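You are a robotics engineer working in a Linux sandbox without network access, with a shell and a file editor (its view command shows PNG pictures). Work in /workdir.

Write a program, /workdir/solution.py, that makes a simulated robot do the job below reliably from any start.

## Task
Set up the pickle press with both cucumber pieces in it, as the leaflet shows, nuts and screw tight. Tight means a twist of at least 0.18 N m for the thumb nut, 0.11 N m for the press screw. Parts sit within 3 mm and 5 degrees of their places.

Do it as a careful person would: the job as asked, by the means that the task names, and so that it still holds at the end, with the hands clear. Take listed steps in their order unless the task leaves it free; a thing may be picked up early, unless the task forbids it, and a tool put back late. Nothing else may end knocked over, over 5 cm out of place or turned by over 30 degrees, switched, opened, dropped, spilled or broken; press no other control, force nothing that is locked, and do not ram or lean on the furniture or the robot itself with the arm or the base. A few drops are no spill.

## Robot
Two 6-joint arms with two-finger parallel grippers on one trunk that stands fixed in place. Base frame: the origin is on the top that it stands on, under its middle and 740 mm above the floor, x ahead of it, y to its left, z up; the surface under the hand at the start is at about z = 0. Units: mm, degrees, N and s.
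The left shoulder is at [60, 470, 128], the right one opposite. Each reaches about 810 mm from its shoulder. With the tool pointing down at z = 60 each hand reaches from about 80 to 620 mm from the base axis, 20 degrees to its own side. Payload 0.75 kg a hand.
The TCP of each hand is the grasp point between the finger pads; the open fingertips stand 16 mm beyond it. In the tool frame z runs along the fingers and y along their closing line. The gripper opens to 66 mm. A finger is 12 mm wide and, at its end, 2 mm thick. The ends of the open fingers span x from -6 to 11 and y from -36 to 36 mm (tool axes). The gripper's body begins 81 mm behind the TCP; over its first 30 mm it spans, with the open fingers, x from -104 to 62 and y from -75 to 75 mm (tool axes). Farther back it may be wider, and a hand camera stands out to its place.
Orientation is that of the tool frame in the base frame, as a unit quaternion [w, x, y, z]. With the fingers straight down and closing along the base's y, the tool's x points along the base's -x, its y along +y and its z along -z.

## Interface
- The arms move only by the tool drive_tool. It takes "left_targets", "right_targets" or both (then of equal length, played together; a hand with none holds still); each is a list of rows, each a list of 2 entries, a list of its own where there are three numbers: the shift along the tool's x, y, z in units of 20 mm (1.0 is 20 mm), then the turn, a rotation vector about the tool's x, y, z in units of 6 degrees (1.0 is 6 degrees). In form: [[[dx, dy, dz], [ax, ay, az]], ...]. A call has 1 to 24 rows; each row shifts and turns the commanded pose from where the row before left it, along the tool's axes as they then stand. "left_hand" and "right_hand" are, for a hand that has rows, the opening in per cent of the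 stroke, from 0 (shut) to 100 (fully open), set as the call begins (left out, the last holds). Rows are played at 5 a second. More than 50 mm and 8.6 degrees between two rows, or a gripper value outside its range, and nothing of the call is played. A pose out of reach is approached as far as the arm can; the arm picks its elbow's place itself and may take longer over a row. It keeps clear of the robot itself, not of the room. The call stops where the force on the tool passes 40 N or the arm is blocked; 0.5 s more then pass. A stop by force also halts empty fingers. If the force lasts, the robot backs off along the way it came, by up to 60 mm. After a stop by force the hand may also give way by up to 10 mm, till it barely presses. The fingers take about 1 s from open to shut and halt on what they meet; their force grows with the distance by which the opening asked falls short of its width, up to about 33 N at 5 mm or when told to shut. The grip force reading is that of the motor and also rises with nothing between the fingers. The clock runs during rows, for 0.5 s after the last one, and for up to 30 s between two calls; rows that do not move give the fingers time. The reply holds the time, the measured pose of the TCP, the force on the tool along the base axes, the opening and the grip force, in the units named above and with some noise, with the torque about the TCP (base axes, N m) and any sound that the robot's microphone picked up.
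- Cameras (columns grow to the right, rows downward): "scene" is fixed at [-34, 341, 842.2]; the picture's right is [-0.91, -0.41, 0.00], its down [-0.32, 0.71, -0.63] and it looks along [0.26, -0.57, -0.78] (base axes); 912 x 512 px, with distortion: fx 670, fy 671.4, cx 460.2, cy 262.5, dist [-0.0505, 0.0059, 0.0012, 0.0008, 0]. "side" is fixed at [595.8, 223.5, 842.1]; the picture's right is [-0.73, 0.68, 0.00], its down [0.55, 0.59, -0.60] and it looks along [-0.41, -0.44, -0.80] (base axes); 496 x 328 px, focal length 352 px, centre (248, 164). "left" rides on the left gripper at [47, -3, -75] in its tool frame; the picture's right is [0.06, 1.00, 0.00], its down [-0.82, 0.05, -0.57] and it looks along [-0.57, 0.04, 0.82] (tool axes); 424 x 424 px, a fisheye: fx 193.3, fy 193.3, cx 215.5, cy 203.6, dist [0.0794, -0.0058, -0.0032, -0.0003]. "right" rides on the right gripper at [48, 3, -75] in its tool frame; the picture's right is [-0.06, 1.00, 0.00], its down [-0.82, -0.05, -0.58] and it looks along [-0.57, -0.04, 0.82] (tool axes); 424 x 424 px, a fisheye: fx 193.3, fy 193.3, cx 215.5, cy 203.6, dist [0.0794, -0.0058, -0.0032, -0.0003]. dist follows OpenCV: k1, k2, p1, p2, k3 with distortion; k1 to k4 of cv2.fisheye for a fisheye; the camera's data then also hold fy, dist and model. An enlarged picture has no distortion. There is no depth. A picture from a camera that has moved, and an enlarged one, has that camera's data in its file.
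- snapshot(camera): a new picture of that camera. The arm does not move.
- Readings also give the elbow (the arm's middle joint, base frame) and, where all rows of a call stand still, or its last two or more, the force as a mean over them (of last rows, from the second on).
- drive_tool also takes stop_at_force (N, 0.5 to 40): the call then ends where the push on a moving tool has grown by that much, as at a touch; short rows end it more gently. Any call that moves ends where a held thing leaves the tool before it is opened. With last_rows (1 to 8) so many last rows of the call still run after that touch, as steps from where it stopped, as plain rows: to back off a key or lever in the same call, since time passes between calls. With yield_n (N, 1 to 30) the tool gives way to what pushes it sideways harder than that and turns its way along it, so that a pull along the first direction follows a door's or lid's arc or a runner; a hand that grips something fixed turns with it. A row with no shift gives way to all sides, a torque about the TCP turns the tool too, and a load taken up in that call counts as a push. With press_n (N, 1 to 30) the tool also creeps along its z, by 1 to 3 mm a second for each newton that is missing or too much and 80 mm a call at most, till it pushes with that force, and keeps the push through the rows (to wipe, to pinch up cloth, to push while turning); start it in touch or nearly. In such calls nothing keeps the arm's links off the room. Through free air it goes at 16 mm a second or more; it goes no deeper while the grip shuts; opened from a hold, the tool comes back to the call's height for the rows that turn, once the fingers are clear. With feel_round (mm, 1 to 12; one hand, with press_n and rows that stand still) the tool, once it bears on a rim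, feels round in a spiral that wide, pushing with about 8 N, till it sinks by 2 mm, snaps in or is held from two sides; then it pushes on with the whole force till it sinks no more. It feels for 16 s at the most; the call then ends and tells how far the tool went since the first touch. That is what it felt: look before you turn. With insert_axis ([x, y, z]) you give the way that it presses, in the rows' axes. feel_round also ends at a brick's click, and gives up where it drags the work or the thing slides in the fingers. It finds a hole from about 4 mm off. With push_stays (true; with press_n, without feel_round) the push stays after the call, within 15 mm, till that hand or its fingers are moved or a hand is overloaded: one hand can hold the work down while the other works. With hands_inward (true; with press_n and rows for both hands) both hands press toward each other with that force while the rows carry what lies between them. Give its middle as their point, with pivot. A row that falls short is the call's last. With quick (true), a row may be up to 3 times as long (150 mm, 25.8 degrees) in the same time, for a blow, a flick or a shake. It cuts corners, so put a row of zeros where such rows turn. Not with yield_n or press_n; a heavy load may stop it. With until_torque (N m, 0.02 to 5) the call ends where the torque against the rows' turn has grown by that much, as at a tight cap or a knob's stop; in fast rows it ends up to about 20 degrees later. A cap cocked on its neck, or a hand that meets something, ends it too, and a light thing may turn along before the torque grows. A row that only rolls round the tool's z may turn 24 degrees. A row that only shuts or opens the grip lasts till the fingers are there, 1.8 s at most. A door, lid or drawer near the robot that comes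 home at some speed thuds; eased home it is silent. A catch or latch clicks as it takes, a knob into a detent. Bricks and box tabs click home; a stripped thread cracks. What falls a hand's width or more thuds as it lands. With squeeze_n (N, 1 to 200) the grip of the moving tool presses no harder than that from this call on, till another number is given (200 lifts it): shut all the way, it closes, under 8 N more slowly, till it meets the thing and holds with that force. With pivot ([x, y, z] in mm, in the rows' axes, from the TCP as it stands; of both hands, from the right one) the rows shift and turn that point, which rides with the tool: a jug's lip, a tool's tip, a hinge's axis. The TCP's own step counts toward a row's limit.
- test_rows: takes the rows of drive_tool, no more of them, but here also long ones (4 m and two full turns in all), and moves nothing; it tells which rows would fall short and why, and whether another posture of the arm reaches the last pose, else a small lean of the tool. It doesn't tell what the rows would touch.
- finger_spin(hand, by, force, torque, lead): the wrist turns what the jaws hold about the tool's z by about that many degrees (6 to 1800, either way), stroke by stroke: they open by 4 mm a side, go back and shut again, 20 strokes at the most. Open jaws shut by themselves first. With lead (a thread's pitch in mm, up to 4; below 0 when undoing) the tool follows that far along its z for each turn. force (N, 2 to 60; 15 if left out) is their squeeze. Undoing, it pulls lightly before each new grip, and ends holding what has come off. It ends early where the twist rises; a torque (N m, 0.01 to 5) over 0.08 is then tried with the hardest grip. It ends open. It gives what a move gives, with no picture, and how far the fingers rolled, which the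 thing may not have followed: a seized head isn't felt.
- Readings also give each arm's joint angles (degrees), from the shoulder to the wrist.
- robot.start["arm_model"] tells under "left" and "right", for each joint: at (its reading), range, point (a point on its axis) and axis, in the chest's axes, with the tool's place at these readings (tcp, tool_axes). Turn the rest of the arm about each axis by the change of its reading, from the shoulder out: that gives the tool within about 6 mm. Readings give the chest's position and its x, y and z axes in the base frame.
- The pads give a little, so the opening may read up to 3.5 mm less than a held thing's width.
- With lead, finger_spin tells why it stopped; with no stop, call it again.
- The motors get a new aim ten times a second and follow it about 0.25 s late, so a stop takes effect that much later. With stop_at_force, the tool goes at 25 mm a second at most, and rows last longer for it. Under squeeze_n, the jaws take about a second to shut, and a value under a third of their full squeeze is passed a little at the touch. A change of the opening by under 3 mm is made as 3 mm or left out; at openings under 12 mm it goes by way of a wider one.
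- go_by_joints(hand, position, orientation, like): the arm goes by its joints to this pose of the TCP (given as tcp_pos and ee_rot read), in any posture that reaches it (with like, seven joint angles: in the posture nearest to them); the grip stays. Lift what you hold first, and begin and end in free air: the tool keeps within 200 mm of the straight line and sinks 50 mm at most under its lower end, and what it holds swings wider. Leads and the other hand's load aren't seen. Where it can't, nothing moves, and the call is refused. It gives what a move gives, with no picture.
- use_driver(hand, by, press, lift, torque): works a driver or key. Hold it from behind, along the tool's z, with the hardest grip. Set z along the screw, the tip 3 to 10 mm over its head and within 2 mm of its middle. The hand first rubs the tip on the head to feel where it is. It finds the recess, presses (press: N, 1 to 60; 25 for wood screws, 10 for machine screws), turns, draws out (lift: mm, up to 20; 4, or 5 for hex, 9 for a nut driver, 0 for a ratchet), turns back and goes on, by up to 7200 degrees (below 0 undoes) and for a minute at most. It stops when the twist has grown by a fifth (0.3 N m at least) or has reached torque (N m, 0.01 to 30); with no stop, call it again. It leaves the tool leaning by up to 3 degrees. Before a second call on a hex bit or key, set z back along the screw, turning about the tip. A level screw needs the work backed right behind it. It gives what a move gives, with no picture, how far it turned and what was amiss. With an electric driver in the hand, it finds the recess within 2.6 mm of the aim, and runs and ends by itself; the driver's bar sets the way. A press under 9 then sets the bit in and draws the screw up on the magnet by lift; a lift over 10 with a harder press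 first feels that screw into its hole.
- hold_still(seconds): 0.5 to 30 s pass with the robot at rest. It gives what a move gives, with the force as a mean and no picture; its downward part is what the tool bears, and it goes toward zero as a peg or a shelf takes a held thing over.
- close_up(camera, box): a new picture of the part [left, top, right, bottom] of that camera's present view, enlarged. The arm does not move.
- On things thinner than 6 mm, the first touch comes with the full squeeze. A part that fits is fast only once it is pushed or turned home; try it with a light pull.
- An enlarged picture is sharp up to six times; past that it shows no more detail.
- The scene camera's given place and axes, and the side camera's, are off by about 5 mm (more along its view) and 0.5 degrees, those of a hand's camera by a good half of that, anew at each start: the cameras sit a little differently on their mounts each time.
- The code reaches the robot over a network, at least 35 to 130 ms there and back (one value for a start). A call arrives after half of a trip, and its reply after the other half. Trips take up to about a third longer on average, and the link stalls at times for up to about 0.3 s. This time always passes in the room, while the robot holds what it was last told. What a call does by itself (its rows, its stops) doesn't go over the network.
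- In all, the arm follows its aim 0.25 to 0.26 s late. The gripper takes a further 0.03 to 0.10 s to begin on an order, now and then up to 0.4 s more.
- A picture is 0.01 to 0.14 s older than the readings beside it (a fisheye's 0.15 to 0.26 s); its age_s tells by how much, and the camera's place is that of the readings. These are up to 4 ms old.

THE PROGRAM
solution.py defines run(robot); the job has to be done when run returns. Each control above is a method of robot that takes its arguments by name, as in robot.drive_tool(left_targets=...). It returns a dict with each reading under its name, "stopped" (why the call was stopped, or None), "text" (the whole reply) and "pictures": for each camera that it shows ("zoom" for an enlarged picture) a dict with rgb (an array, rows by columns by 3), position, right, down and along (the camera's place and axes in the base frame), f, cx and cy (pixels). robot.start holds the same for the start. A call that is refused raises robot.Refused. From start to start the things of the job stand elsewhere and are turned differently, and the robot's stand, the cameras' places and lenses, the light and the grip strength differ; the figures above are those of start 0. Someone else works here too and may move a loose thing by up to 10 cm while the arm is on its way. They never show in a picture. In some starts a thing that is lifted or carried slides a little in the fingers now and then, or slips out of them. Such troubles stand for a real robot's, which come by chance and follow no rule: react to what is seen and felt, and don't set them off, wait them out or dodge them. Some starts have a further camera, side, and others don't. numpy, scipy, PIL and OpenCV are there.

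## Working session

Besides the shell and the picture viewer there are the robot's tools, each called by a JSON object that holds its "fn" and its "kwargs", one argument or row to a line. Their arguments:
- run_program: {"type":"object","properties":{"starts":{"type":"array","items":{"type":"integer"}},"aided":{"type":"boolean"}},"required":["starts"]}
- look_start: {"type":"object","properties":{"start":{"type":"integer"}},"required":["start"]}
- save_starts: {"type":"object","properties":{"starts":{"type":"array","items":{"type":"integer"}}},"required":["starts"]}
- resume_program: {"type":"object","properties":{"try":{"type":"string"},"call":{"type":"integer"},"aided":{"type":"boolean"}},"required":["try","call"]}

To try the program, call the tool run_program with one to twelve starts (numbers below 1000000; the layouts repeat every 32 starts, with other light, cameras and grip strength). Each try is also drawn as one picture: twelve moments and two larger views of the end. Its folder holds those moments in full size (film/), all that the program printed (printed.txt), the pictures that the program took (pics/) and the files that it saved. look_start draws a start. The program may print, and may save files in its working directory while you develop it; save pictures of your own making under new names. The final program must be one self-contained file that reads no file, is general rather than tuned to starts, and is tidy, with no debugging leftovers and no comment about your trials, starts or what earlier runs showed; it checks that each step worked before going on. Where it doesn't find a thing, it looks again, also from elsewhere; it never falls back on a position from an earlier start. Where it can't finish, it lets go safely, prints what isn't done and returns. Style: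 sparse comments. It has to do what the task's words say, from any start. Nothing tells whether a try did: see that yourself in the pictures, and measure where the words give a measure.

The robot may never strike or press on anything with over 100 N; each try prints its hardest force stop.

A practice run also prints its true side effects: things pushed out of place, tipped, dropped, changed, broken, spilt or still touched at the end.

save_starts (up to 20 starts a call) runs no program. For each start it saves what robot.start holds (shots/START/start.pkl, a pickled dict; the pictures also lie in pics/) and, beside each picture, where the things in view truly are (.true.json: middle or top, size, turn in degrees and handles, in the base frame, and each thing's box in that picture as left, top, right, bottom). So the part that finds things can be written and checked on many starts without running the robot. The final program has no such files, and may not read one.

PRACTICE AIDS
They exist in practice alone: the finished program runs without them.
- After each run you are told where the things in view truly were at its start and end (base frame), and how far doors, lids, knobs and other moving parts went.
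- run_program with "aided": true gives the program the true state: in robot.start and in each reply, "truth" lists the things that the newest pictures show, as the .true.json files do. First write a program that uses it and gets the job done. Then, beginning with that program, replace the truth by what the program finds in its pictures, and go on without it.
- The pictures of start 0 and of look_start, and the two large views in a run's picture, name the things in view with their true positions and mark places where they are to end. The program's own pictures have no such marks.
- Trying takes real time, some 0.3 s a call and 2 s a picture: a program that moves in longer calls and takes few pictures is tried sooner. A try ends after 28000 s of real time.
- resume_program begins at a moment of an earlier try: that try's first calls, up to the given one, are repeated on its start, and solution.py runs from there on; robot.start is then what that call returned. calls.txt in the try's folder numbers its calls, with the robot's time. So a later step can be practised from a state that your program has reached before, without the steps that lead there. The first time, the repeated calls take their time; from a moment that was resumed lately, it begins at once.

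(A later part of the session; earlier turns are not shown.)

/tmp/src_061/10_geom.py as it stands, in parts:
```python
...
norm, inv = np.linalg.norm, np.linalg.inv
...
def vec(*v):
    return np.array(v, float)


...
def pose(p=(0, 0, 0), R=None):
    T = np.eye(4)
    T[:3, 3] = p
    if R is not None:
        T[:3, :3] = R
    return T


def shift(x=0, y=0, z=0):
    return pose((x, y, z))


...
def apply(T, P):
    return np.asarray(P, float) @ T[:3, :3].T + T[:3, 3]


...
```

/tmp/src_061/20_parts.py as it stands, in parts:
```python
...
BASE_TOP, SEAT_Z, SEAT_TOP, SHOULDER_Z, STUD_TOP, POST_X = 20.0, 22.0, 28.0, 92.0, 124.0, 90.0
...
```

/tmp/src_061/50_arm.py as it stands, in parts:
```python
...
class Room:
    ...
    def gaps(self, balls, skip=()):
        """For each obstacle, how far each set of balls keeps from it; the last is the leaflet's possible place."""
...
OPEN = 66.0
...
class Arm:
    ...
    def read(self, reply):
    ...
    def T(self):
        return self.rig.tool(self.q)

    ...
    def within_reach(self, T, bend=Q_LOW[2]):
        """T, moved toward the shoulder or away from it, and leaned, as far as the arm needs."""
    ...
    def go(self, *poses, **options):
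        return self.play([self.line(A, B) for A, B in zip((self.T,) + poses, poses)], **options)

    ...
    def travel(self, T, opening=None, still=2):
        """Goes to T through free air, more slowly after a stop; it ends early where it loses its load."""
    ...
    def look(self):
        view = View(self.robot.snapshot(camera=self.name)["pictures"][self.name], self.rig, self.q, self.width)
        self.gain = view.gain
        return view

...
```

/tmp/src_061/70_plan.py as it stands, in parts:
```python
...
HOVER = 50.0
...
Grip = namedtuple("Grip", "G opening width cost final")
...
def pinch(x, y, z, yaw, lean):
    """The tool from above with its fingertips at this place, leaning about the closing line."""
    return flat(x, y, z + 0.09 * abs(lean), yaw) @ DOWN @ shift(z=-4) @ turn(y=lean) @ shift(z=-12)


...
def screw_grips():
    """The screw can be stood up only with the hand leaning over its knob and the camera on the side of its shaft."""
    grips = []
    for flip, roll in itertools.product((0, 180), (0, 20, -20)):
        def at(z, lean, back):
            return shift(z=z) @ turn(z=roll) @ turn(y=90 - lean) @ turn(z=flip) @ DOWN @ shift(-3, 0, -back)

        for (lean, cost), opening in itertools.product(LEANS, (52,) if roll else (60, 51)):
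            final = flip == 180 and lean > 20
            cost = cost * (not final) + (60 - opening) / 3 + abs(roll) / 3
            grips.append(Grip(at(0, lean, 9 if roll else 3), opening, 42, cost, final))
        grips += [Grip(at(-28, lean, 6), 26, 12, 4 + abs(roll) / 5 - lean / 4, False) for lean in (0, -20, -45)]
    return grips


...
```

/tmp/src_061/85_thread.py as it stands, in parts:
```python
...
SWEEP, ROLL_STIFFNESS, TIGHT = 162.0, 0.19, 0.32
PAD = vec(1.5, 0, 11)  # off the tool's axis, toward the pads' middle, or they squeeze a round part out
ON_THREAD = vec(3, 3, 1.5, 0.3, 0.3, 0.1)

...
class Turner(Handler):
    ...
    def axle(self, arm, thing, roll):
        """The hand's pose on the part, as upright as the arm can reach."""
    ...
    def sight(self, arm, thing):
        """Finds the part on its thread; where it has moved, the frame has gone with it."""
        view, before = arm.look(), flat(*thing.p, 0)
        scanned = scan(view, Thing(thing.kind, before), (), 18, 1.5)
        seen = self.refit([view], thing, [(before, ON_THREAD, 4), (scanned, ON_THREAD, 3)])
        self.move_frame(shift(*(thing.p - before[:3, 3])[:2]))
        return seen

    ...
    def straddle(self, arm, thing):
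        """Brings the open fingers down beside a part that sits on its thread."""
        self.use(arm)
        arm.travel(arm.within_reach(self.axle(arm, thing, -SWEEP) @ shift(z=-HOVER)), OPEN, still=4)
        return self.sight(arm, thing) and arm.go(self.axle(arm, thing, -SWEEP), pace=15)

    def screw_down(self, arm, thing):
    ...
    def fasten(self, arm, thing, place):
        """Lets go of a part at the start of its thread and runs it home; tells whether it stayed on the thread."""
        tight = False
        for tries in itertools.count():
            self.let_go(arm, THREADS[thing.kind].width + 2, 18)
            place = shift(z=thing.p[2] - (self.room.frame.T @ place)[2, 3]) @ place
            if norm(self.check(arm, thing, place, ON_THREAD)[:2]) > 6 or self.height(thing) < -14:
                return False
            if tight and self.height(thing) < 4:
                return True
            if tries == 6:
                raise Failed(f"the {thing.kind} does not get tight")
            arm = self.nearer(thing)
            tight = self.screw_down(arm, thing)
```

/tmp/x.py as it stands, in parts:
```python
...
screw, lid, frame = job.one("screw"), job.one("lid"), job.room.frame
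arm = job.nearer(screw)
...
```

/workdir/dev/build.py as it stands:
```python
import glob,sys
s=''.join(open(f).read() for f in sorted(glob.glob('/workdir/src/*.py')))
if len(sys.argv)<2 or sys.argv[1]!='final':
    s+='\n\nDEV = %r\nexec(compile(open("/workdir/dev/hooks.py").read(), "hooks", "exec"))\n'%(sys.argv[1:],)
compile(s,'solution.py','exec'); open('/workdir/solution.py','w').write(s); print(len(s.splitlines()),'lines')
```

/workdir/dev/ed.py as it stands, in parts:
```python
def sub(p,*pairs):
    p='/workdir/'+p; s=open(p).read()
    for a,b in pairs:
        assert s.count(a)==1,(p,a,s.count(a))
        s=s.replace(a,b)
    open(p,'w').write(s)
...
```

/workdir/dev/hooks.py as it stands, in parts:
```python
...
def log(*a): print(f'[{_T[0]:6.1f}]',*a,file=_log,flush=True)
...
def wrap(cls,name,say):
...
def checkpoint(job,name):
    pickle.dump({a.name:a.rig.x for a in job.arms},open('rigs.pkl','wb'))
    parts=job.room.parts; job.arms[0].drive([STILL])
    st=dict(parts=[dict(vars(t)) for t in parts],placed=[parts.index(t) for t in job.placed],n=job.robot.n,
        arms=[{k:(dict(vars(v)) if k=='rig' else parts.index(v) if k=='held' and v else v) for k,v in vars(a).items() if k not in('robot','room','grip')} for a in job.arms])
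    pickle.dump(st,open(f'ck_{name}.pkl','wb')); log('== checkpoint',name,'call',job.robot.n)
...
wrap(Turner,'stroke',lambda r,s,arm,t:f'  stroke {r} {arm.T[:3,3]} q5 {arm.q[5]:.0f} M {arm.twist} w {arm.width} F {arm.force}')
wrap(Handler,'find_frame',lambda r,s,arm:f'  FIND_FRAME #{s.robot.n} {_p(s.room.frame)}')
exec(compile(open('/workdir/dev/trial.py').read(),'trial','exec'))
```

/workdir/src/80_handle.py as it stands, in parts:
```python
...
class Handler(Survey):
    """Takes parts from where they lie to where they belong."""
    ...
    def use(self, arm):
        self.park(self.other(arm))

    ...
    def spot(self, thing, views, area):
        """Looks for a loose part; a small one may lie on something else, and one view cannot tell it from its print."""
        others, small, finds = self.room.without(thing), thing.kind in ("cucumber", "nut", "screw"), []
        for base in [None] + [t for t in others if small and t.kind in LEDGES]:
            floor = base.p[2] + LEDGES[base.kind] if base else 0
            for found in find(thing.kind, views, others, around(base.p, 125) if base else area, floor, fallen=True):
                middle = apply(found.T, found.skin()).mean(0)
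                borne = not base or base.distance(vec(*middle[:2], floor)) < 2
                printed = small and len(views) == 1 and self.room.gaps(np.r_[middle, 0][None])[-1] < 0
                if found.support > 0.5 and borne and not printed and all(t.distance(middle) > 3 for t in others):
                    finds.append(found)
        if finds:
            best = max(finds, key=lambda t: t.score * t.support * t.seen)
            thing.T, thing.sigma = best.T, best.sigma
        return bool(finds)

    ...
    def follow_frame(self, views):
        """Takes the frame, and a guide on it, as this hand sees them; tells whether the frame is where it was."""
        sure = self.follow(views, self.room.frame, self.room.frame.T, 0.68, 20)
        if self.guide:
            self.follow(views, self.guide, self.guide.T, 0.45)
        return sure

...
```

```bash
cd /workdir; cat > /tmp/e3.py <<'E'
from ed import *
sub('src/80_handle.py',
('printed = small and len(views) == 1 and self.room.gaps(np.r_[middle, 0][None])[-1] < 0','printed = small and len(views) == 1 and middle[0] > self.room.home[0] + 115'),
('''"""Looks for a loose part; a small one may lie on something else, and one view cannot tell it from its print."""''',
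 '''"""Looks for a loose part. A small one may lie on something else; one view may take the leaflet's print for it."""'''))
sub('src/85_thread.py',
('''        """Brings the open fingers down beside a part that sits on its thread."""
        self.use(arm)
        arm.travel(arm.within_reach(self.axle(arm, thing, -SWEEP) @ shift(z=-HOVER)), OPEN, still=4)
        return self.sight(arm, thing) and arm.go(self.axle(arm, thing, -SWEEP), pace=15)
''','''        """Brings the open fingers down beside a part, if it shows from above to sit on its thread."""
        self.use(arm)
        arm.travel(arm.within_reach(self.axle(arm, thing, -SWEEP) @ shift(z=-HOVER)), OPEN, still=4)
        seen, sure = self.sight(arm, thing), self.follow_frame([arm.look()])
        off = np.abs(apply(inv(self.room.frame.T), thing.p)[:2]) - (POST_X * (thing.kind == "nut"), 0)
        return seen and not (sure and norm(off) > ASTRAY) and arm.go(self.axle(arm, thing, -SWEEP), pace=15)
'''),
('ON_THREAD = vec(3, 3, 1.5, 0.3, 0.3, 0.1)','ON_THREAD, ASTRAY = vec(3, 3, 1.5, 0.3, 0.3, 0.1), 6.0'),
('ON_THREAD)[:2]) > 6 or','ON_THREAD)[:2]) > ASTRAY or'))
sub('src/70_plan.py',
('''    """The screw can be stood up only with the hand leaning over its knob and the camera on the side of its shaft."""
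    grips = []
''','''    """A lying screw can be stood up only with the hand leaning over its knob and the camera on the side of its shaft."""
    grips = [Grip(pinch(0, 0, -5, yaw, 0) @ shift(-1.5), 60, 42, 6, True) for yaw in range(0, 360, 45)]
'''))
E
PYTHONPATH=dev python3 /tmp/e3.py
cat >> dev/hooks.py <<'E'
E
python3 - <<'E'
import re
p='/workdir/dev/hooks.py'; s=open(p).read()
s=s.replace("wrap(Handler,'find_frame'","wrap(Turner,'straddle',lambda r,s,arm,t:f'  STRADDLE #{s.robot.n} {r} {t.kind} {apply(inv(s.room.frame.T),t.p)} frame s{s.room.frame.support:.2f}/{s.room.frame.seen}')\nwrap(Handler,'find_frame'",1)
open(p,'w').write(s)
E
cat dev/x.py; for r in runs/060_* runs/061_*; do echo $r $(grep "checkpoint tighten_nuts" $r/log.txt); done
```

```text
# pretends that the frame has drifted
for name in STEPS:
    getattr(job, name)(); checkpoint(job, name)
    if name == 'fit_yoke':
        a = np.radians(robot.n % 8 * 45); job.room.home = job.room.frame.p + 36 * vec(np.cos(a), np.sin(a), 0)
        log('== home', job.room.home, 'frame', job.room.frame.p)
        stroke = Turner.stroke
        def noted(s, arm, t):
            log('  DRIFT', t.kind, arm.name, s.room.frame.p - s.room.home); return stroke(s, arm, t)
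        Turner.stroke = noted
runs/060_start160 [ 575.3] == checkpoint tighten_nuts call 344
runs/060_start161 [ 622.2] == checkpoint tighten_nuts call 372
runs/060_start162 [ 610.4] == checkpoint tighten_nuts call 378
runs/060_start163 [ 680.8] == checkpoint tighten_nuts call 395
runs/060_start164 [ 611.1] == checkpoint tighten_nuts call 384
runs/060_start165 [ 603.2] == checkpoint tighten_nuts call 362
runs/060_start166 [ 569.6] == checkpoint tighten_nuts call 350
runs/060_start167 [ 695.9] == checkpoint tighten_nuts call 441
runs/060_start168 [ 621.3] == checkpoint tighten_nuts call 386
runs/060_start169 [ 620.4] == checkpoint tighten_nuts call 386
runs/060_start170 [ 611.6] == checkpoint tighten_nuts call 377
runs/060_start171 [ 608.2] == checkpoint tighten_nuts call 366
runs/061_start113 [ 611.5] == checkpoint tighten_nuts call 375
runs/061_start131 [ 727.6] == checkpoint tighten_nuts call 458
runs/061_start148 [ 811.4] == checkpoint tighten_nuts call 541
runs/061_start152 [ 624.3] == checkpoint tighten_nuts call 397
runs/061_start160 [ 631.3] == checkpoint tighten_nuts call 392
runs/061_start161 [ 653.6] == checkpoint tighten_nuts call 374
runs/061_start167 [ 643.9] == checkpoint tighten_nuts call 382
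runs/061_start170 [ 627.1] == checkpoint tighten_nuts call 396
```

```bash
cd /workdir; cat > dev/x.py <<'E'
# sets the screw down beside its hole the first time
lower, first = Handler.lower, [1]
def amiss(s, arm, goal, entry, tolerance):
    if arm.held.kind == 'screw' and goal[2, 3] > 140 and first:
        first.pop(); a = np.radians([0, 180, 35, 145, 215, 325][robot.n % 6])
        off = s.room.frame.T[:3, :3] @ vec(12 * np.cos(a), 12 * np.sin(a), 3.5); log('== AMISS', off)
        lower(s, arm, pose(off) @ goal, 1, tolerance); return 0
    return lower(s, arm, goal, entry, tolerance)
Handler.lower = amiss
for name in STEPS:
    getattr(job, name)(); checkpoint(job, name)
E
python3 dev/build.py x
```

```text
2042 lines
```

{"fn": "run_program", "kwargs": {
  "starts": [177,160,162,163,164,165,166,168,169,171,172,173]
}}

```text
start 177: the program ran to its end; ended at 862 s after 538 calls; force stops 0; side effects: none; picture: runs/064_start177/film.png
truly, at the start (base frame, mm): enamel dish middle [367.0, 168.0, 25.0], turned -104.0 degrees; cucumber piece middle [145.0, -5.0, 15.0], turned -60.0 degrees; cucumber piece middle [102.0, 187.0, 15.0], turned -115.0 degrees; drop lid middle [465.0, -397.0, 15.0], turned 146.0 degrees; yoke bar middle [50.0, -222.0, 8.0], turned -175.0 degrees; thumb nut middle [218.0, -2.0, 8.0], turned -7.0 degrees; thumb nut middle [159.0, -99.0, 8.0], turned 132.0 degrees; press screw middle [281.0, -278.0, 21.0], turned 67.0 degrees; press frame middle [345.0, -120.0, 62.0], turned -90.0 degrees; screw stand middle [257.0, -318.0, 11.0], turned -86.0 degrees; bamboo board middle [225.0, 95.0, 5.0], turned -90.0 degrees; leaflet middle [559.0, -68.0, 133.0], turned -91.0 degrees; new cartridge middle [285.0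, 300.0, 38.0], turned 90.0 degrees; lock knob middle [305.0, 470.0, 159.0], turned -90.0 degrees; sealing collar middle [305.0, 470.0, 116.0], turned -90.0 degrees; filter housing middle [305.0, 470.0, 87.0], turned 90.0 degrees
truly, at the end (base frame, mm): enamel dish middle [336.0, -115.0, 47.0], turned -92.0 degrees; cucumber piece middle [313.0, -110.0, 41.0], turned -92.0 degrees; cucumber piece middle [361.0, -109.0, 41.0], turned 88.0 degrees; drop lid middle [337.0, -116.0, 71.0], turned 88.0 degrees; yoke bar middle [337.0, -116.0, 100.0], turned 88.0 degrees; thumb nut middle [340.0, -26.0, 116.0], turned -25.0 degrees; thumb nut middle [334.0, -206.0, 116.0], turned 72.0 degrees; press screw middle [337.0, -116.0, 117.0], turned -53.0 degrees; lock knob middle [305.0, 470.0, 159.0], turned -90.0 degrees; filter housing middle [305.0, 470.0, 87.0], turned 90.0 degrees; stained cartridge middle [305.0, 470.0, 70.0], turned 90.0 degrees; new cartridge middle [285.0, 300.0, 38.0], turned 90.0 degrees; screw stand middle [257.0, -318.0, 11.0], turned -86.0 degrees; leaflet middle [564.0, 500.0, 133.0], turned -90.0 degrees; press frame middle [337.0, -116.0, 62.0], turned -92.0 degrees; steel tray middle [285.0, 660.0, 14.0], turned -90.0 degrees

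start 160: the program ran to its end; ended at 844 s after 523 calls; force stops 0; side effects: none; picture: runs/064_start160/film.png
truly, at the start (base frame, mm): enamel dish middle [412.0, 57.0, 25.0], turned 92.0 degrees; cucumber piece middle [198.0, -187.0, 15.0], turned -81.0 degrees; cucumber piece middle [219.0, -11.0, 21.0], turned -105.0 degrees; drop lid middle [370.0, -448.0, 15.0], turned 161.0 degrees; yoke bar middle [269.0, -195.0, 8.0], turned -83.0 degrees; thumb nut middle [164.0, -303.0, 8.0], turned -12.0 degrees; thumb nut middle [148.0, -366.0, 8.0], turned 79.0 degrees; press screw middle [388.0, -335.0, 21.0], turned -5.0 degrees; lock knob middle [355.0, 420.0, 159.0], turned -90.0 degrees; filter housing middle [355.0, 420.0, 87.0], turned 90.0 degrees; stained cartridge middle [355.0, 420.0, 70.0], turned 90.0 degrees; leaflet middle [614.0, 450.0, 133.0], turned -90.0 degrees; screw stand middle [300.0, -348.0, 11.0], turned -90.0 degrees; steel tray middle [335.0, 610.0, 14.0], turned -90.0 degrees; new cartridge middle [335.0, 250.0, 38.0], turned 90.0 degrees; press frame middle [395.0, -170.0, 62.0], turned -90.0 degrees
truly, at the end (base frame, mm): enamel dish middle [381.0, -166.0, 47.0], turned 88.0 degrees; cucumber piece middle [405.0, -165.0, 41.0], turned -92.0 degrees; cucumber piece middle [357.0, -163.0, 41.0], turned -92.0 degrees; drop lid middle [381.0, -165.0, 71.0], turned -92.0 degrees; yoke bar middle [382.0, -166.0, 100.0], turned -92.0 degrees; thumb nut middle [379.0, -256.0, 116.0], turned -53.0 degrees; thumb nut middle [386.0, -76.0, 116.0], turned 100.0 degrees; press screw middle [382.0, -166.0, 117.0], turned -45.0 degrees; lock knob middle [355.0, 420.0, 159.0], turned -90.0 degrees; filter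 housing middle [355.0, 420.0, 87.0], turned 90.0 degrees; stained cartridge middle [355.0, 420.0, 70.0], turned 90.0 degrees; screw stand middle [300.0, -348.0, 11.0], turned -90.0 degrees; new cartridge middle [335.0, 250.0, 38.0], turned 90.0 degrees; press frame middle [382.0, -166.0, 62.0], turned -92.0 degrees; leaflet middle [614.0, 450.0, 133.0], turned -90.0 degrees; leaflet middle [582.0, -160.0, 133.0], turned -92.0 degrees

start 162: the program ran to its end; ended at 778 s after 472 calls; force stops 0; side effects: none; picture: runs/064_start162/film.png
truly, at the start (base frame, mm): enamel dish middle [359.0, 136.0, 25.0], turned -88.0 degrees; cucumber piece middle [26.0, 130.0, 15.0], turned 152.0 degrees; cucumber piece middle [293.0, 252.0, 15.0], turned -162.0 degrees; drop lid middle [425.0, -290.0, 15.0], turned -7.0 degrees; yoke bar middle [222.0, -81.0, 8.0], turned -78.0 degrees; thumb nut middle [103.0, -110.0, 8.0], turned -40.0 degrees; thumb nut middle [233.0, -362.0, 8.0], turned -5.0 degrees; press screw middle [147.0, -254.0, 21.0], turned 162.0 degrees; leaflet middle [549.0, 14.0, 133.0], turned -86.0 degrees; bamboo board middle [225.0, 145.0, 5.0], turned -90.0 degrees; press frame middle [345.0, -70.0, 62.0], turned -90.0 degrees; screw stand middle [250.0, -248.0, 11.0], turned -90.0 degrees; new cartridge middle [285.0, 350.0, 38.0], turned 90.0 degrees; lock knob middle [305.0, 520.0, 159.0], turned -90.0 degrees; sealing collar middle [305.0, 520.0, 116.0], turned -90.0 degrees; filter housing middle [305.0, 520.0, 87.0], turned 90.0 degrees
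truly, at the end (base frame, mm): enamel dish middle [346.0, -67.0, 47.0], turned -88.0 degrees; cucumber piece middle [322.0, -65.0, 41.0], turned 91.0 degrees; cucumber piece middle [369.0, -62.0, 41.0], turned 92.0 degrees; drop lid middle [346.0, -68.0, 71.0], turned -86.0 degrees; yoke bar middle [346.0, -67.0, 100.0], turned -89.0 degrees; thumb nut middle [344.0, 23.0, 116.0], turned -37.0 degrees; thumb nut middle [348.0, -157.0, 116.0], turned -12.0 degrees; press screw middle [346.0, -67.0, 117.0], turned -43.0 degrees; lock knob middle [305.0, 520.0, 159.0], turned -90.0 degrees; filter housing middle [305.0, 520.0, 87.0], turned 90.0 degrees; new cartridge middle [285.0, 350.0, 38.0], turned 90.0 degrees; stained cartridge middle [305.0, 520.0, 70.0], turned 90.0 degrees; screw stand middle [250.0, -248.0, 11.0], turned -90.0 degrees; leaflet middle [564.0, 550.0, 133.0], turned -90.0 degrees; bamboo board middle [225.0, 145.0, 5.0], turned -90.0 degrees; press frame middle [346.0, -67.0, 62.0], turned -89.0 degrees

start 163: the program ran to its end; ended at 846 s after 497 calls; force stops 0; side effects: none; picture: runs/064_start163/film.png
truly, at the start (base frame, mm): enamel dish middle [447.0, 219.0, 25.0], turned 10.0 degrees; cucumber piece middle [245.0, 263.0, 15.0], turned -2.0 degrees; cucumber piece middle [350.0, 110.0, 15.0], turned 171.0 degrees; drop lid middle [298.0, -360.0, 15.0], turned 17.0 degrees; yoke bar middle [235.0, -72.0, 8.0], turned -89.0 degrees; thumb nut middle [133.0, -34.0, 8.0], turned 127.0 degrees; thumb nut middle [104.0, -342.0, 8.0], turned 60.0 degrees; press screw middle [128.0, -222.0, 21.0], turned 118.0 degrees; press frame middle [345.0, -70.0, 62.0], turned -90.0 degrees; screw stand middle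 [250.0, -248.0, 11.0], turned -90.0 degrees; bamboo board middle [225.0, 145.0, 5.0], turned -90.0 degrees; leaflet middle [552.0, -112.0, 133.0], turned -90.0 degrees; new cartridge middle [285.0, 350.0, 38.0], turned 90.0 degrees; lock knob middle [305.0, 520.0, 159.0], turned -90.0 degrees; filter housing middle [305.0, 520.0, 87.0], turned 90.0 degrees; stained cartridge middle [305.0, 520.0, 70.0], turned 90.0 degrees
truly, at the end (base frame, mm): enamel dish middle [353.0, -58.0, 47.0], turned -92.0 degrees; cucumber piece middle [377.0, -57.0, 41.0], turned -92.0 degrees; cucumber piece middle [332.0, -53.0, 41.0], turned 89.0 degrees; drop lid middle [353.0, -58.0, 71.0], turned 89.0 degrees; yoke bar middle [355.0, -57.0, 100.0], turned -92.0 degrees; thumb nut middle [350.0, -148.0, 116.0], turned 48.0 degrees; thumb nut middle [357.0, 32.0, 116.0], turned 104.0 degrees; press screw middle [355.0, -57.0, 117.0], turned 161.0 degrees; lock knob middle [305.0, 520.0, 159.0], turned -90.0 degrees; filter housing middle [305.0, 520.0, 87.0], turned 90.0 degrees; stained cartridge middle [305.0, 520.0, 70.0], turned 90.0 degrees; new cartridge middle [285.0, 350.0, 38.0], turned 90.0 degrees; screw stand middle [250.0, -248.0, 11.0], turned -90.0 degrees; leaflet middle [563.0, 550.0, 133.0], turned -90.0 degrees; bamboo board middle [225.0, 145.0, 5.0], turned -90.0 degrees; leaflet middle [552.0, -112.0, 133.0], turned -90.0 degrees

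start 164: the program ran to its end; ended at 954 s after 612 calls; force stops 0; side effects: none; picture: runs/064_start164/film.png
truly, at the start (base frame, mm): enamel dish middle [419.0, 180.0, 25.0], turned -105.0 degrees; cucumber piece middle [124.0, 195.0, 15.0], turned -19.0 degrees; cucumber piece middle [140.0, 22.0, 15.0], turned 1.0 degrees; drop lid middle [406.0, -305.0, 15.0], turned 77.0 degrees; yoke bar middle [169.0, -270.0, 8.0], turned -91.0 degrees; thumb nut middle [288.0, -329.0, 8.0], turned 16.0 degrees; thumb nut middle [226.0, -117.0, 8.0], turned -148.0 degrees; press screw middle [129.0, -75.0, 21.0], turned 155.0 degrees; screw stand middle [300.0, -248.0, 11.0], turned -90.0 degrees; bamboo board middle [275.0, 145.0, 5.0], turned -90.0 degrees; press frame middle [395.0, -70.0, 62.0], turned -90.0 degrees; leaflet middle [614.0, -70.0, 133.0], turned -90.0 degrees; new cartridge middle [335.0, 350.0, 38.0], turned 90.0 degrees
truly, at the end (base frame, mm): enamel dish middle [355.0, -76.0, 47.0], turned -81.0 degrees; cucumber piece middle [333.0, -79.0, 41.0], turned -81.0 degrees; cucumber piece middle [379.0, -73.0, 41.0], turned 99.0 degrees; drop lid middle [356.0, -75.0, 71.0], turned 99.0 degrees; yoke bar middle [356.0, -76.0, 100.0], turned -81.0 degrees; thumb nut middle [370.0, -164.0, 116.0], turned 7.0 degrees; thumb nut middle [342.0, 14.0, 116.0], turned -160.0 degrees; press screw middle [356.0, -76.0, 117.0], turned -29.0 degrees; lock knob middle [355.0, 520.0, 159.0], turned -90.0 degrees; filter housing middle [355.0, 520.0, 87.0], turned 90.0 degrees; new cartridge middle [335.0, 350.0, 38.0], turned 90.0 degrees; stained cartridge middle [355.0, 520.0, 70.0], turned 90.0 degrees; screw stand middle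 [300.0, -248.0, 11.0], turned -90.0 degrees; bamboo board middle [275.0, 145.0, 5.0], turned -90.0 degrees; leaflet middle [613.0, 550.0, 133.0], turned -90.0 degrees; press frame middle [356.0, -75.0, 62.0], turned -81.0 degrees

start 165: the program ran to its end; ended at 793 s after 485 calls; force stops 0; side effects: none; picture: runs/064_start165/film.png
truly, at the start (base frame, mm): enamel dish middle [410.0, 156.0, 25.0], turned 107.0 degrees; cucumber piece middle [94.0, 45.0, 15.0], turned 126.0 degrees; cucumber piece middle [284.0, 94.0, 21.0], turned -75.0 degrees; drop lid middle [410.0, -412.0, 15.0], turned -34.0 degrees; yoke bar middle [243.0, -107.0, 8.0], turned -102.0 degrees; thumb nut middle [168.0, -105.0, 8.0], turned 65.0 degrees; thumb nut middle [80.0, -204.0, 8.0], turned -10.0 degrees; press screw middle [192.0, -330.0, 21.0], turned 123.0 degrees; press frame middle [395.0, -120.0, 62.0], turned -90.0 degrees; bamboo board middle [254.0, 86.0, 5.0], turned -75.0 degrees; screw stand middle [300.0, -298.0, 11.0], turned -90.0 degrees; new cartridge middle [335.0, 300.0, 38.0], turned 90.0 degrees; leaflet middle [609.0, -51.0, 133.0], turned -92.0 degrees; lock knob middle [355.0, 470.0, 159.0], turned -90.0 degrees; sealing collar middle [355.0, 470.0, 116.0], turned -90.0 degrees; filter housing middle [355.0, 470.0, 87.0], turned 90.0 degrees
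truly, at the end (base frame, mm): enamel dish middle [390.0, -123.0, 47.0], turned 93.0 degrees; cucumber piece middle [413.0, -124.0, 41.0], turned 92.0 degrees; cucumber piece middle [366.0, -122.0, 41.0], turned 93.0 degrees; drop lid middle [392.0, -124.0, 71.0], turned 92.0 degrees; yoke bar middle [392.0, -123.0, 100.0], turned -87.0 degrees; thumb nut middle [395.0, -214.0, 116.0], turned -31.0 degrees; thumb nut middle [387.0, -34.0, 116.0], turned -61.0 degrees; press screw middle [392.0, -123.0, 117.0], turned -171.0 degrees; lock knob middle [355.0, 470.0, 159.0], turned -90.0 degrees; filter housing middle [355.0, 470.0, 87.0], turned 90.0 degrees; stained cartridge middle [355.0, 470.0, 70.0], turned 90.0 degrees; new cartridge middle [335.0, 300.0, 38.0], turned 90.0 degrees; screw stand middle [300.0, -298.0, 11.0], turned -90.0 degrees; leaflet middle [614.0, 500.0, 133.0], turned -90.0 degrees; press frame middle [391.0, -124.0, 62.0], turned -87.0 degrees; steel tray middle [335.0, 660.0, 14.0], turned -90.0 degrees

start 166: the program ran to its end; ended at 838 s after 528 calls; force stops 0; side effects: none; picture: runs/064_start166/film.png
truly, at the start (base frame, mm): enamel dish middle [426.0, 114.0, 25.0], turned -89.0 degrees; cucumber piece middle [201.0, 192.0, 19.0], turned 96.0 degrees; cucumber piece middle [119.0, 44.0, 15.0], turned -121.0 degrees; drop lid middle [244.0, -466.0, 15.0], turned -161.0 degrees; yoke bar middle [224.0, -151.0, 8.0], turned -90.0 degrees; thumb nut middle [161.0, -117.0, 8.0], turned 104.0 degrees; thumb nut middle [149.0, -205.0, 8.0], turned 44.0 degrees; press screw middle [82.0, -301.0, 21.0], turned 115.0 degrees; bamboo board middle [256.0, 103.0, 5.0], turned -96.0 degrees; press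 frame middle [345.0, -120.0, 62.0], turned -90.0 degrees; new cartridge middle [285.0, 300.0, 38.0], turned 90.0 degrees; screw stand middle [250.0, -298.0, 11.0], turned -90.0 degrees; leaflet middle [547.0, -192.0, 133.0], turned -95.0 degrees; lock knob middle [305.0, 470.0, 159.0], turned -90.0 degrees; filter housing middle [305.0, 470.0, 87.0], turned 90.0 degrees; stained cartridge middle [305.0, 470.0, 70.0], turned 90.0 degrees
truly, at the end (base frame, mm): enamel dish middle [334.0, -120.0, 47.0], turned -89.0 degrees; cucumber piece middle [312.0, -122.0, 41.0], turned 92.0 degrees; cucumber piece middle [358.0, -120.0, 41.0], turned -89.0 degrees; drop lid middle [334.0, -119.0, 71.0], turned -90.0 degrees; yoke bar middle [335.0, -118.0, 100.0], turned -89.0 degrees; thumb nut middle [336.0, -209.0, 116.0], turned 44.0 degrees; thumb nut middle [334.0, -29.0, 116.0], turned -20.0 degrees; press screw middle [335.0, -118.0, 117.0], turned 174.0 degrees; lock knob middle [305.0, 470.0, 159.0], turned -90.0 degrees; filter housing middle [305.0, 470.0, 87.0], turned 90.0 degrees; stained cartridge middle [305.0, 470.0, 70.0], turned 90.0 degrees; new cartridge middle [285.0, 300.0, 38.0], turned 90.0 degrees; screw stand middle [250.0, -298.0, 11.0], turned -90.0 degrees; leaflet middle [564.0, 500.0, 133.0], turned -90.0 degrees; leaflet middle [547.0, -192.0, 133.0], turned -95.0 degrees; press frame middle [335.0, -119.0, 62.0], turned -89.0 degrees

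start 168: the program ran to its end; ended at 973 s after 686 calls; force stops 0; side effects: none; picture: runs/064_start168/film.png
truly, at the start (base frame, mm): enamel dish middle [368.0, 158.0, 25.0], turned -91.0 degrees; cucumber piece middle [146.0, -24.0, 15.0], turned -86.0 degrees; cucumber piece middle [120.0, 158.0, 21.0], turned 94.0 degrees; drop lid middle [428.0, -347.0, 15.0], turned -34.0 degrees; yoke bar middle [97.0, -253.0, 8.0], turned 75.0 degrees; thumb nut middle [329.0, -390.0, 8.0], turned -5.0 degrees; thumb nut middle [204.0, -138.0, 8.0], turned 122.0 degrees; press screw middle [228.0, -25.0, 21.0], turned -110.0 degrees; screw stand middle [250.0, -248.0, 11.0], turned -90.0 degrees; press frame middle [345.0, -70.0, 62.0], turned -90.0 degrees; new cartridge middle [285.0, 350.0, 38.0], turned 90.0 degrees; bamboo board middle [124.0, 114.0, 5.0], turned -82.0 degrees; leaflet middle [555.0, -53.0, 133.0], turned -90.0 degrees; lock knob middle [305.0, 520.0, 159.0], turned -90.0 degrees; filter housing middle [305.0, 520.0, 87.0], turned 90.0 degrees; stained cartridge middle [305.0, 520.0, 70.0], turned 90.0 degrees
truly, at the end (base frame, mm): enamel dish middle [349.0, -70.0, 47.0], turned -91.0 degrees; cucumber piece middle [372.0, -68.0, 41.0], turned -91.0 degrees; cucumber piece middle [325.0, -67.0, 41.0], turned 89.0 degrees; drop lid middle [349.0, -71.0, 71.0], turned 89.0 degrees; yoke bar middle [350.0, -68.0, 100.0], turned 89.0 degrees; thumb nut middle [350.0, 21.0, 116.0], turned 46.0 degrees; thumb nut middle [349.0, -159.0, 116.0], turned 59.0 degrees; press screw middle [350.0, -68.0, 117.0], turned -80.0 degrees; lock knob middle [305.0, 520.0, 159.0], turned -90.0 degrees; filter housing middle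 [305.0, 520.0, 87.0], turned 90.0 degrees; stained cartridge middle [305.0, 520.0, 70.0], turned 90.0 degrees; new cartridge middle [285.0, 350.0, 38.0], turned 90.0 degrees; screw stand middle [250.0, -248.0, 11.0], turned -90.0 degrees; leaflet middle [563.0, 550.0, 133.0], turned -90.0 degrees; steel tray middle [285.0, 710.0, 14.0], turned -90.0 degrees; press frame middle [350.0, -69.0, 62.0], turned -91.0 degrees

start 169: the program ran to its end; ended at 943 s after 592 calls; force stops 0; side effects: none; picture: runs/064_start169/film.png
truly, at the start (base frame, mm): enamel dish middle [368.0, 42.0, 25.0], turned 5.0 degrees; cucumber piece middle [183.0, -177.0, 15.0], turned -28.0 degrees; cucumber piece middle [175.0, 8.0, 21.0], turned -82.0 degrees; drop lid middle [396.0, -464.0, 15.0], turned -34.0 degrees; yoke bar middle [178.0, 172.0, 8.0], turned -1.0 degrees; thumb nut middle [231.0, -278.0, 8.0], turned 147.0 degrees; thumb nut middle [122.0, -315.0, 8.0], turned -8.0 degrees; press screw middle [239.0, -438.0, 21.0], turned 15.0 degrees; new cartridge middle [285.0, 250.0, 38.0], turned 90.0 degrees; leaflet middle [563.0, -172.0, 133.0], turned -89.0 degrees; press frame middle [345.0, -170.0, 62.0], turned -90.0 degrees; screw stand middle [250.0, -348.0, 11.0], turned -90.0 degrees; bamboo board middle [144.0, 4.0, 5.0], turned -82.0 degrees; lock knob middle [305.0, 420.0, 159.0], turned -90.0 degrees; sealing collar middle [305.0, 420.0, 116.0], turned -90.0 degrees; filter housing middle [305.0, 420.0, 87.0], turned 90.0 degrees
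truly, at the end (base frame, mm): enamel dish middle [340.0, -170.0, 47.0], turned 92.0 degrees; cucumber piece middle [361.0, -165.0, 41.0], turned -89.0 degrees; cucumber piece middle [316.0, -169.0, 41.0], turned -88.0 degrees; drop lid middle [341.0, -170.0, 71.0], turned 92.0 degrees; yoke bar middle [340.0, -170.0, 100.0], turned -88.0 degrees; thumb nut middle [344.0, -260.0, 116.0], turned 102.0 degrees; thumb nut middle [336.0, -80.0, 116.0], turned -27.0 degrees; press screw middle [340.0, -170.0, 117.0], turned -170.0 degrees; lock knob middle [305.0, 420.0, 159.0], turned -90.0 degrees; filter housing middle [305.0, 420.0, 87.0], turned 90.0 degrees; screw stand middle [250.0, -348.0, 11.0], turned -90.0 degrees; new cartridge middle [285.0, 250.0, 38.0], turned 90.0 degrees; leaflet middle [564.0, 450.0, 133.0], turned -90.0 degrees; press frame middle [340.0, -170.0, 62.0], turned -87.0 degrees; steel tray middle [285.0, 610.0, 14.0], turned -90.0 degrees; leaflet middle [563.0, -172.0, 133.0], turned -89.0 degrees

start 171: the program ran to its end; ended at 886 s after 525 calls; force stops 0; side effects: none; picture: runs/064_start171/film.png
truly, at the start (base frame, mm): enamel dish middle [425.0, 82.0, 25.0], turned 32.0 degrees; cucumber piece middle [182.0, 195.0, 15.0], turned -25.0 degrees; cucumber piece middle [170.0, -117.0, 15.0], turned -89.0 degrees; drop lid middle [413.0, -368.0, 15.0], turned 155.0 degrees; yoke bar middle [137.0, -241.0, 8.0], turned -163.0 degrees; thumb nut middle [203.0, -351.0, 8.0], turned -143.0 degrees; thumb nut middle [480.0, -472.0, 8.0], turned -111.0 degrees; press screw middle [272.0, -124.0, 21.0], turned 42.0 degrees; lock knob middle [355.0, 420.0, 159.0], turned -90.0 degrees; filter housing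 middle [355.0, 420.0, 87.0], turned 90.0 degrees; stained cartridge middle [355.0, 420.0, 70.0], turned 90.0 degrees; leaflet middle [614.0, 450.0, 133.0], turned -90.0 degrees; screw stand middle [300.0, -348.0, 11.0], turned -90.0 degrees; steel tray middle [335.0, 610.0, 14.0], turned -90.0 degrees; new cartridge middle [335.0, 250.0, 38.0], turned 90.0 degrees; press frame middle [395.0, -170.0, 62.0], turned -90.0 degrees
truly, at the end (base frame, mm): enamel dish middle [391.0, -174.0, 47.0], turned 92.0 degrees; cucumber piece middle [414.0, -173.0, 41.0], turned -88.0 degrees; cucumber piece middle [366.0, -174.0, 41.0], turned -88.0 degrees; drop lid middle [391.0, -174.0, 71.0], turned 92.0 degrees; yoke bar middle [391.0, -174.0, 100.0], turned -88.0 degrees; thumb nut middle [395.0, -264.0, 116.0], turned -154.0 degrees; thumb nut middle [388.0, -84.0, 116.0], turned 57.0 degrees; press screw middle [391.0, -174.0, 117.0], turned -42.0 degrees; lock knob middle [355.0, 420.0, 159.0], turned -90.0 degrees; filter housing middle [355.0, 420.0, 87.0], turned 90.0 degrees; stained cartridge middle [355.0, 420.0, 70.0], turned 90.0 degrees; screw stand middle [300.0, -348.0, 11.0], turned -90.0 degrees; new cartridge middle [335.0, 250.0, 38.0], turned 90.0 degrees; steel tray middle [335.0, 610.0, 14.0], turned -90.0 degrees; press frame middle [392.0, -174.0, 62.0], turned -88.0 degrees; leaflet middle [614.0, 450.0, 133.0], turned -90.0 degrees

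start 172: the program ran to its end; ended at 925 s after 613 calls; force stops 0; side effects: none; picture: runs/064_start172/film.png
truly, at the start (base frame, mm): enamel dish middle [480.0, 190.0, 25.0], turned 110.0 degrees; cucumber piece middle [333.0, 109.0, 21.0], turned -83.0 degrees; cucumber piece middle [149.0, 36.0, 15.0], turned 49.0 degrees; drop lid middle [423.0, -467.0, 15.0], turned 155.0 degrees; yoke bar middle [270.0, -140.0, 8.0], turned -101.0 degrees; thumb nut middle [190.0, -467.0, 8.0], turned 66.0 degrees; thumb nut middle [187.0, -326.0, 8.0], turned -158.0 degrees; press screw middle [158.0, -88.0, 21.0], turned 14.0 degrees; bamboo board middle [331.0, 64.0, 5.0], turned -95.0 degrees; new cartridge middle [335.0, 300.0, 38.0], turned 90.0 degrees; press frame middle [395.0, -120.0, 62.0], turned -90.0 degrees; screw stand middle [300.0, -298.0, 11.0], turned -90.0 degrees; leaflet middle [594.0, -141.0, 133.0], turned -92.0 degrees; lock knob middle [355.0, 470.0, 159.0], turned -90.0 degrees; sealing collar middle [355.0, 470.0, 116.0], turned -90.0 degrees; filter housing middle [355.0, 470.0, 87.0], turned 90.0 degrees
truly, at the end (base frame, mm): enamel dish middle [387.0, -121.0, 47.0], turned 92.0 degrees; cucumber piece middle [362.0, -120.0, 41.0], turned -88.0 degrees; cucumber piece middle [411.0, -120.0, 41.0], turned 93.0 degrees; drop lid middle [387.0, -120.0, 71.0], turned -87.0 degrees; yoke bar middle [387.0, -121.0, 100.0], turned -88.0 degrees; thumb nut middle [384.0, -30.0, 116.0], turned 129.0 degrees; thumb nut middle [391.0, -210.0, 116.0], turned -165.0 degrees; press screw middle [387.0, -121.0, 117.0], turned 161.0 degrees; lock knob middle [355.0, 470.0, 159.0], turned -90.0 degrees; filter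 housing middle [355.0, 470.0, 87.0], turned 90.0 degrees; stained cartridge middle [355.0, 470.0, 70.0], turned 90.0 degrees; new cartridge middle [335.0, 300.0, 38.0], turned 90.0 degrees; screw stand middle [300.0, -298.0, 11.0], turned -90.0 degrees; leaflet middle [614.0, 500.0, 133.0], turned -90.0 degrees; steel tray middle [335.0, 660.0, 14.0], turned -90.0 degrees; press frame middle [388.0, -120.0, 62.0], turned -88.0 degrees

start 173: the program ran to its end; ended at 871 s after 553 calls; force stops 0; side effects: none; picture: runs/064_start173/film.png
truly, at the start (base frame, mm): enamel dish middle [367.0, 150.0, 25.0], turned -87.0 degrees; cucumber piece middle [110.0, 96.0, 15.0], turned 110.0 degrees; cucumber piece middle [248.0, 257.0, 15.0], turned 126.0 degrees; drop lid middle [374.0, -315.0, 15.0], turned 179.0 degrees; yoke bar middle [153.0, -124.0, 8.0], turned 141.0 degrees; thumb nut middle [219.0, -305.0, 8.0], turned 84.0 degrees; thumb nut middle [337.0, -224.0, 8.0], turned -135.0 degrees; press screw middle [251.0, -441.0, 21.0], turned 138.0 degrees; press frame middle [345.0, -70.0, 62.0], turned -90.0 degrees; bamboo board middle [225.0, 145.0, 5.0], turned -90.0 degrees; new cartridge middle [285.0, 350.0, 38.0], turned 90.0 degrees; screw stand middle [250.0, -248.0, 11.0], turned -90.0 degrees; leaflet middle [554.0, -37.0, 133.0], turned -93.0 degrees; lock knob middle [305.0, 520.0, 159.0], turned -90.0 degrees; sealing collar middle [305.0, 520.0, 116.0], turned -90.0 degrees; filter housing middle [305.0, 520.0, 87.0], turned 90.0 degrees
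truly, at the end (base frame, mm): enamel dish middle [349.0, -65.0, 47.0], turned -101.0 degrees; cucumber piece middle [330.0, -60.0, 41.0], turned 79.0 degrees; cucumber piece middle [372.0, -66.0, 41.0], turned 78.0 degrees; drop lid middle [350.0, -64.0, 71.0], turned -101.0 degrees; yoke bar middle [351.0, -65.0, 100.0], turned 79.0 degrees; thumb nut middle [332.0, -154.0, 116.0], turned 67.0 degrees; thumb nut middle [367.0, 23.0, 116.0], turned 174.0 degrees; press screw middle [351.0, -65.0, 117.0], turned -107.0 degrees; lock knob middle [305.0, 520.0, 159.0], turned -90.0 degrees; filter housing middle [305.0, 520.0, 87.0], turned 90.0 degrees; stained cartridge middle [305.0, 520.0, 70.0], turned 90.0 degrees; new cartridge middle [285.0, 350.0, 38.0], turned 90.0 degrees; screw stand middle [250.0, -248.0, 11.0], turned -90.0 degrees; leaflet middle [564.0, 550.0, 133.0], turned -90.0 degrees; bamboo board middle [225.0, 145.0, 5.0], turned -90.0 degrees; steel tray middle [285.0, 710.0, 14.0], turned -90.0 degrees
```

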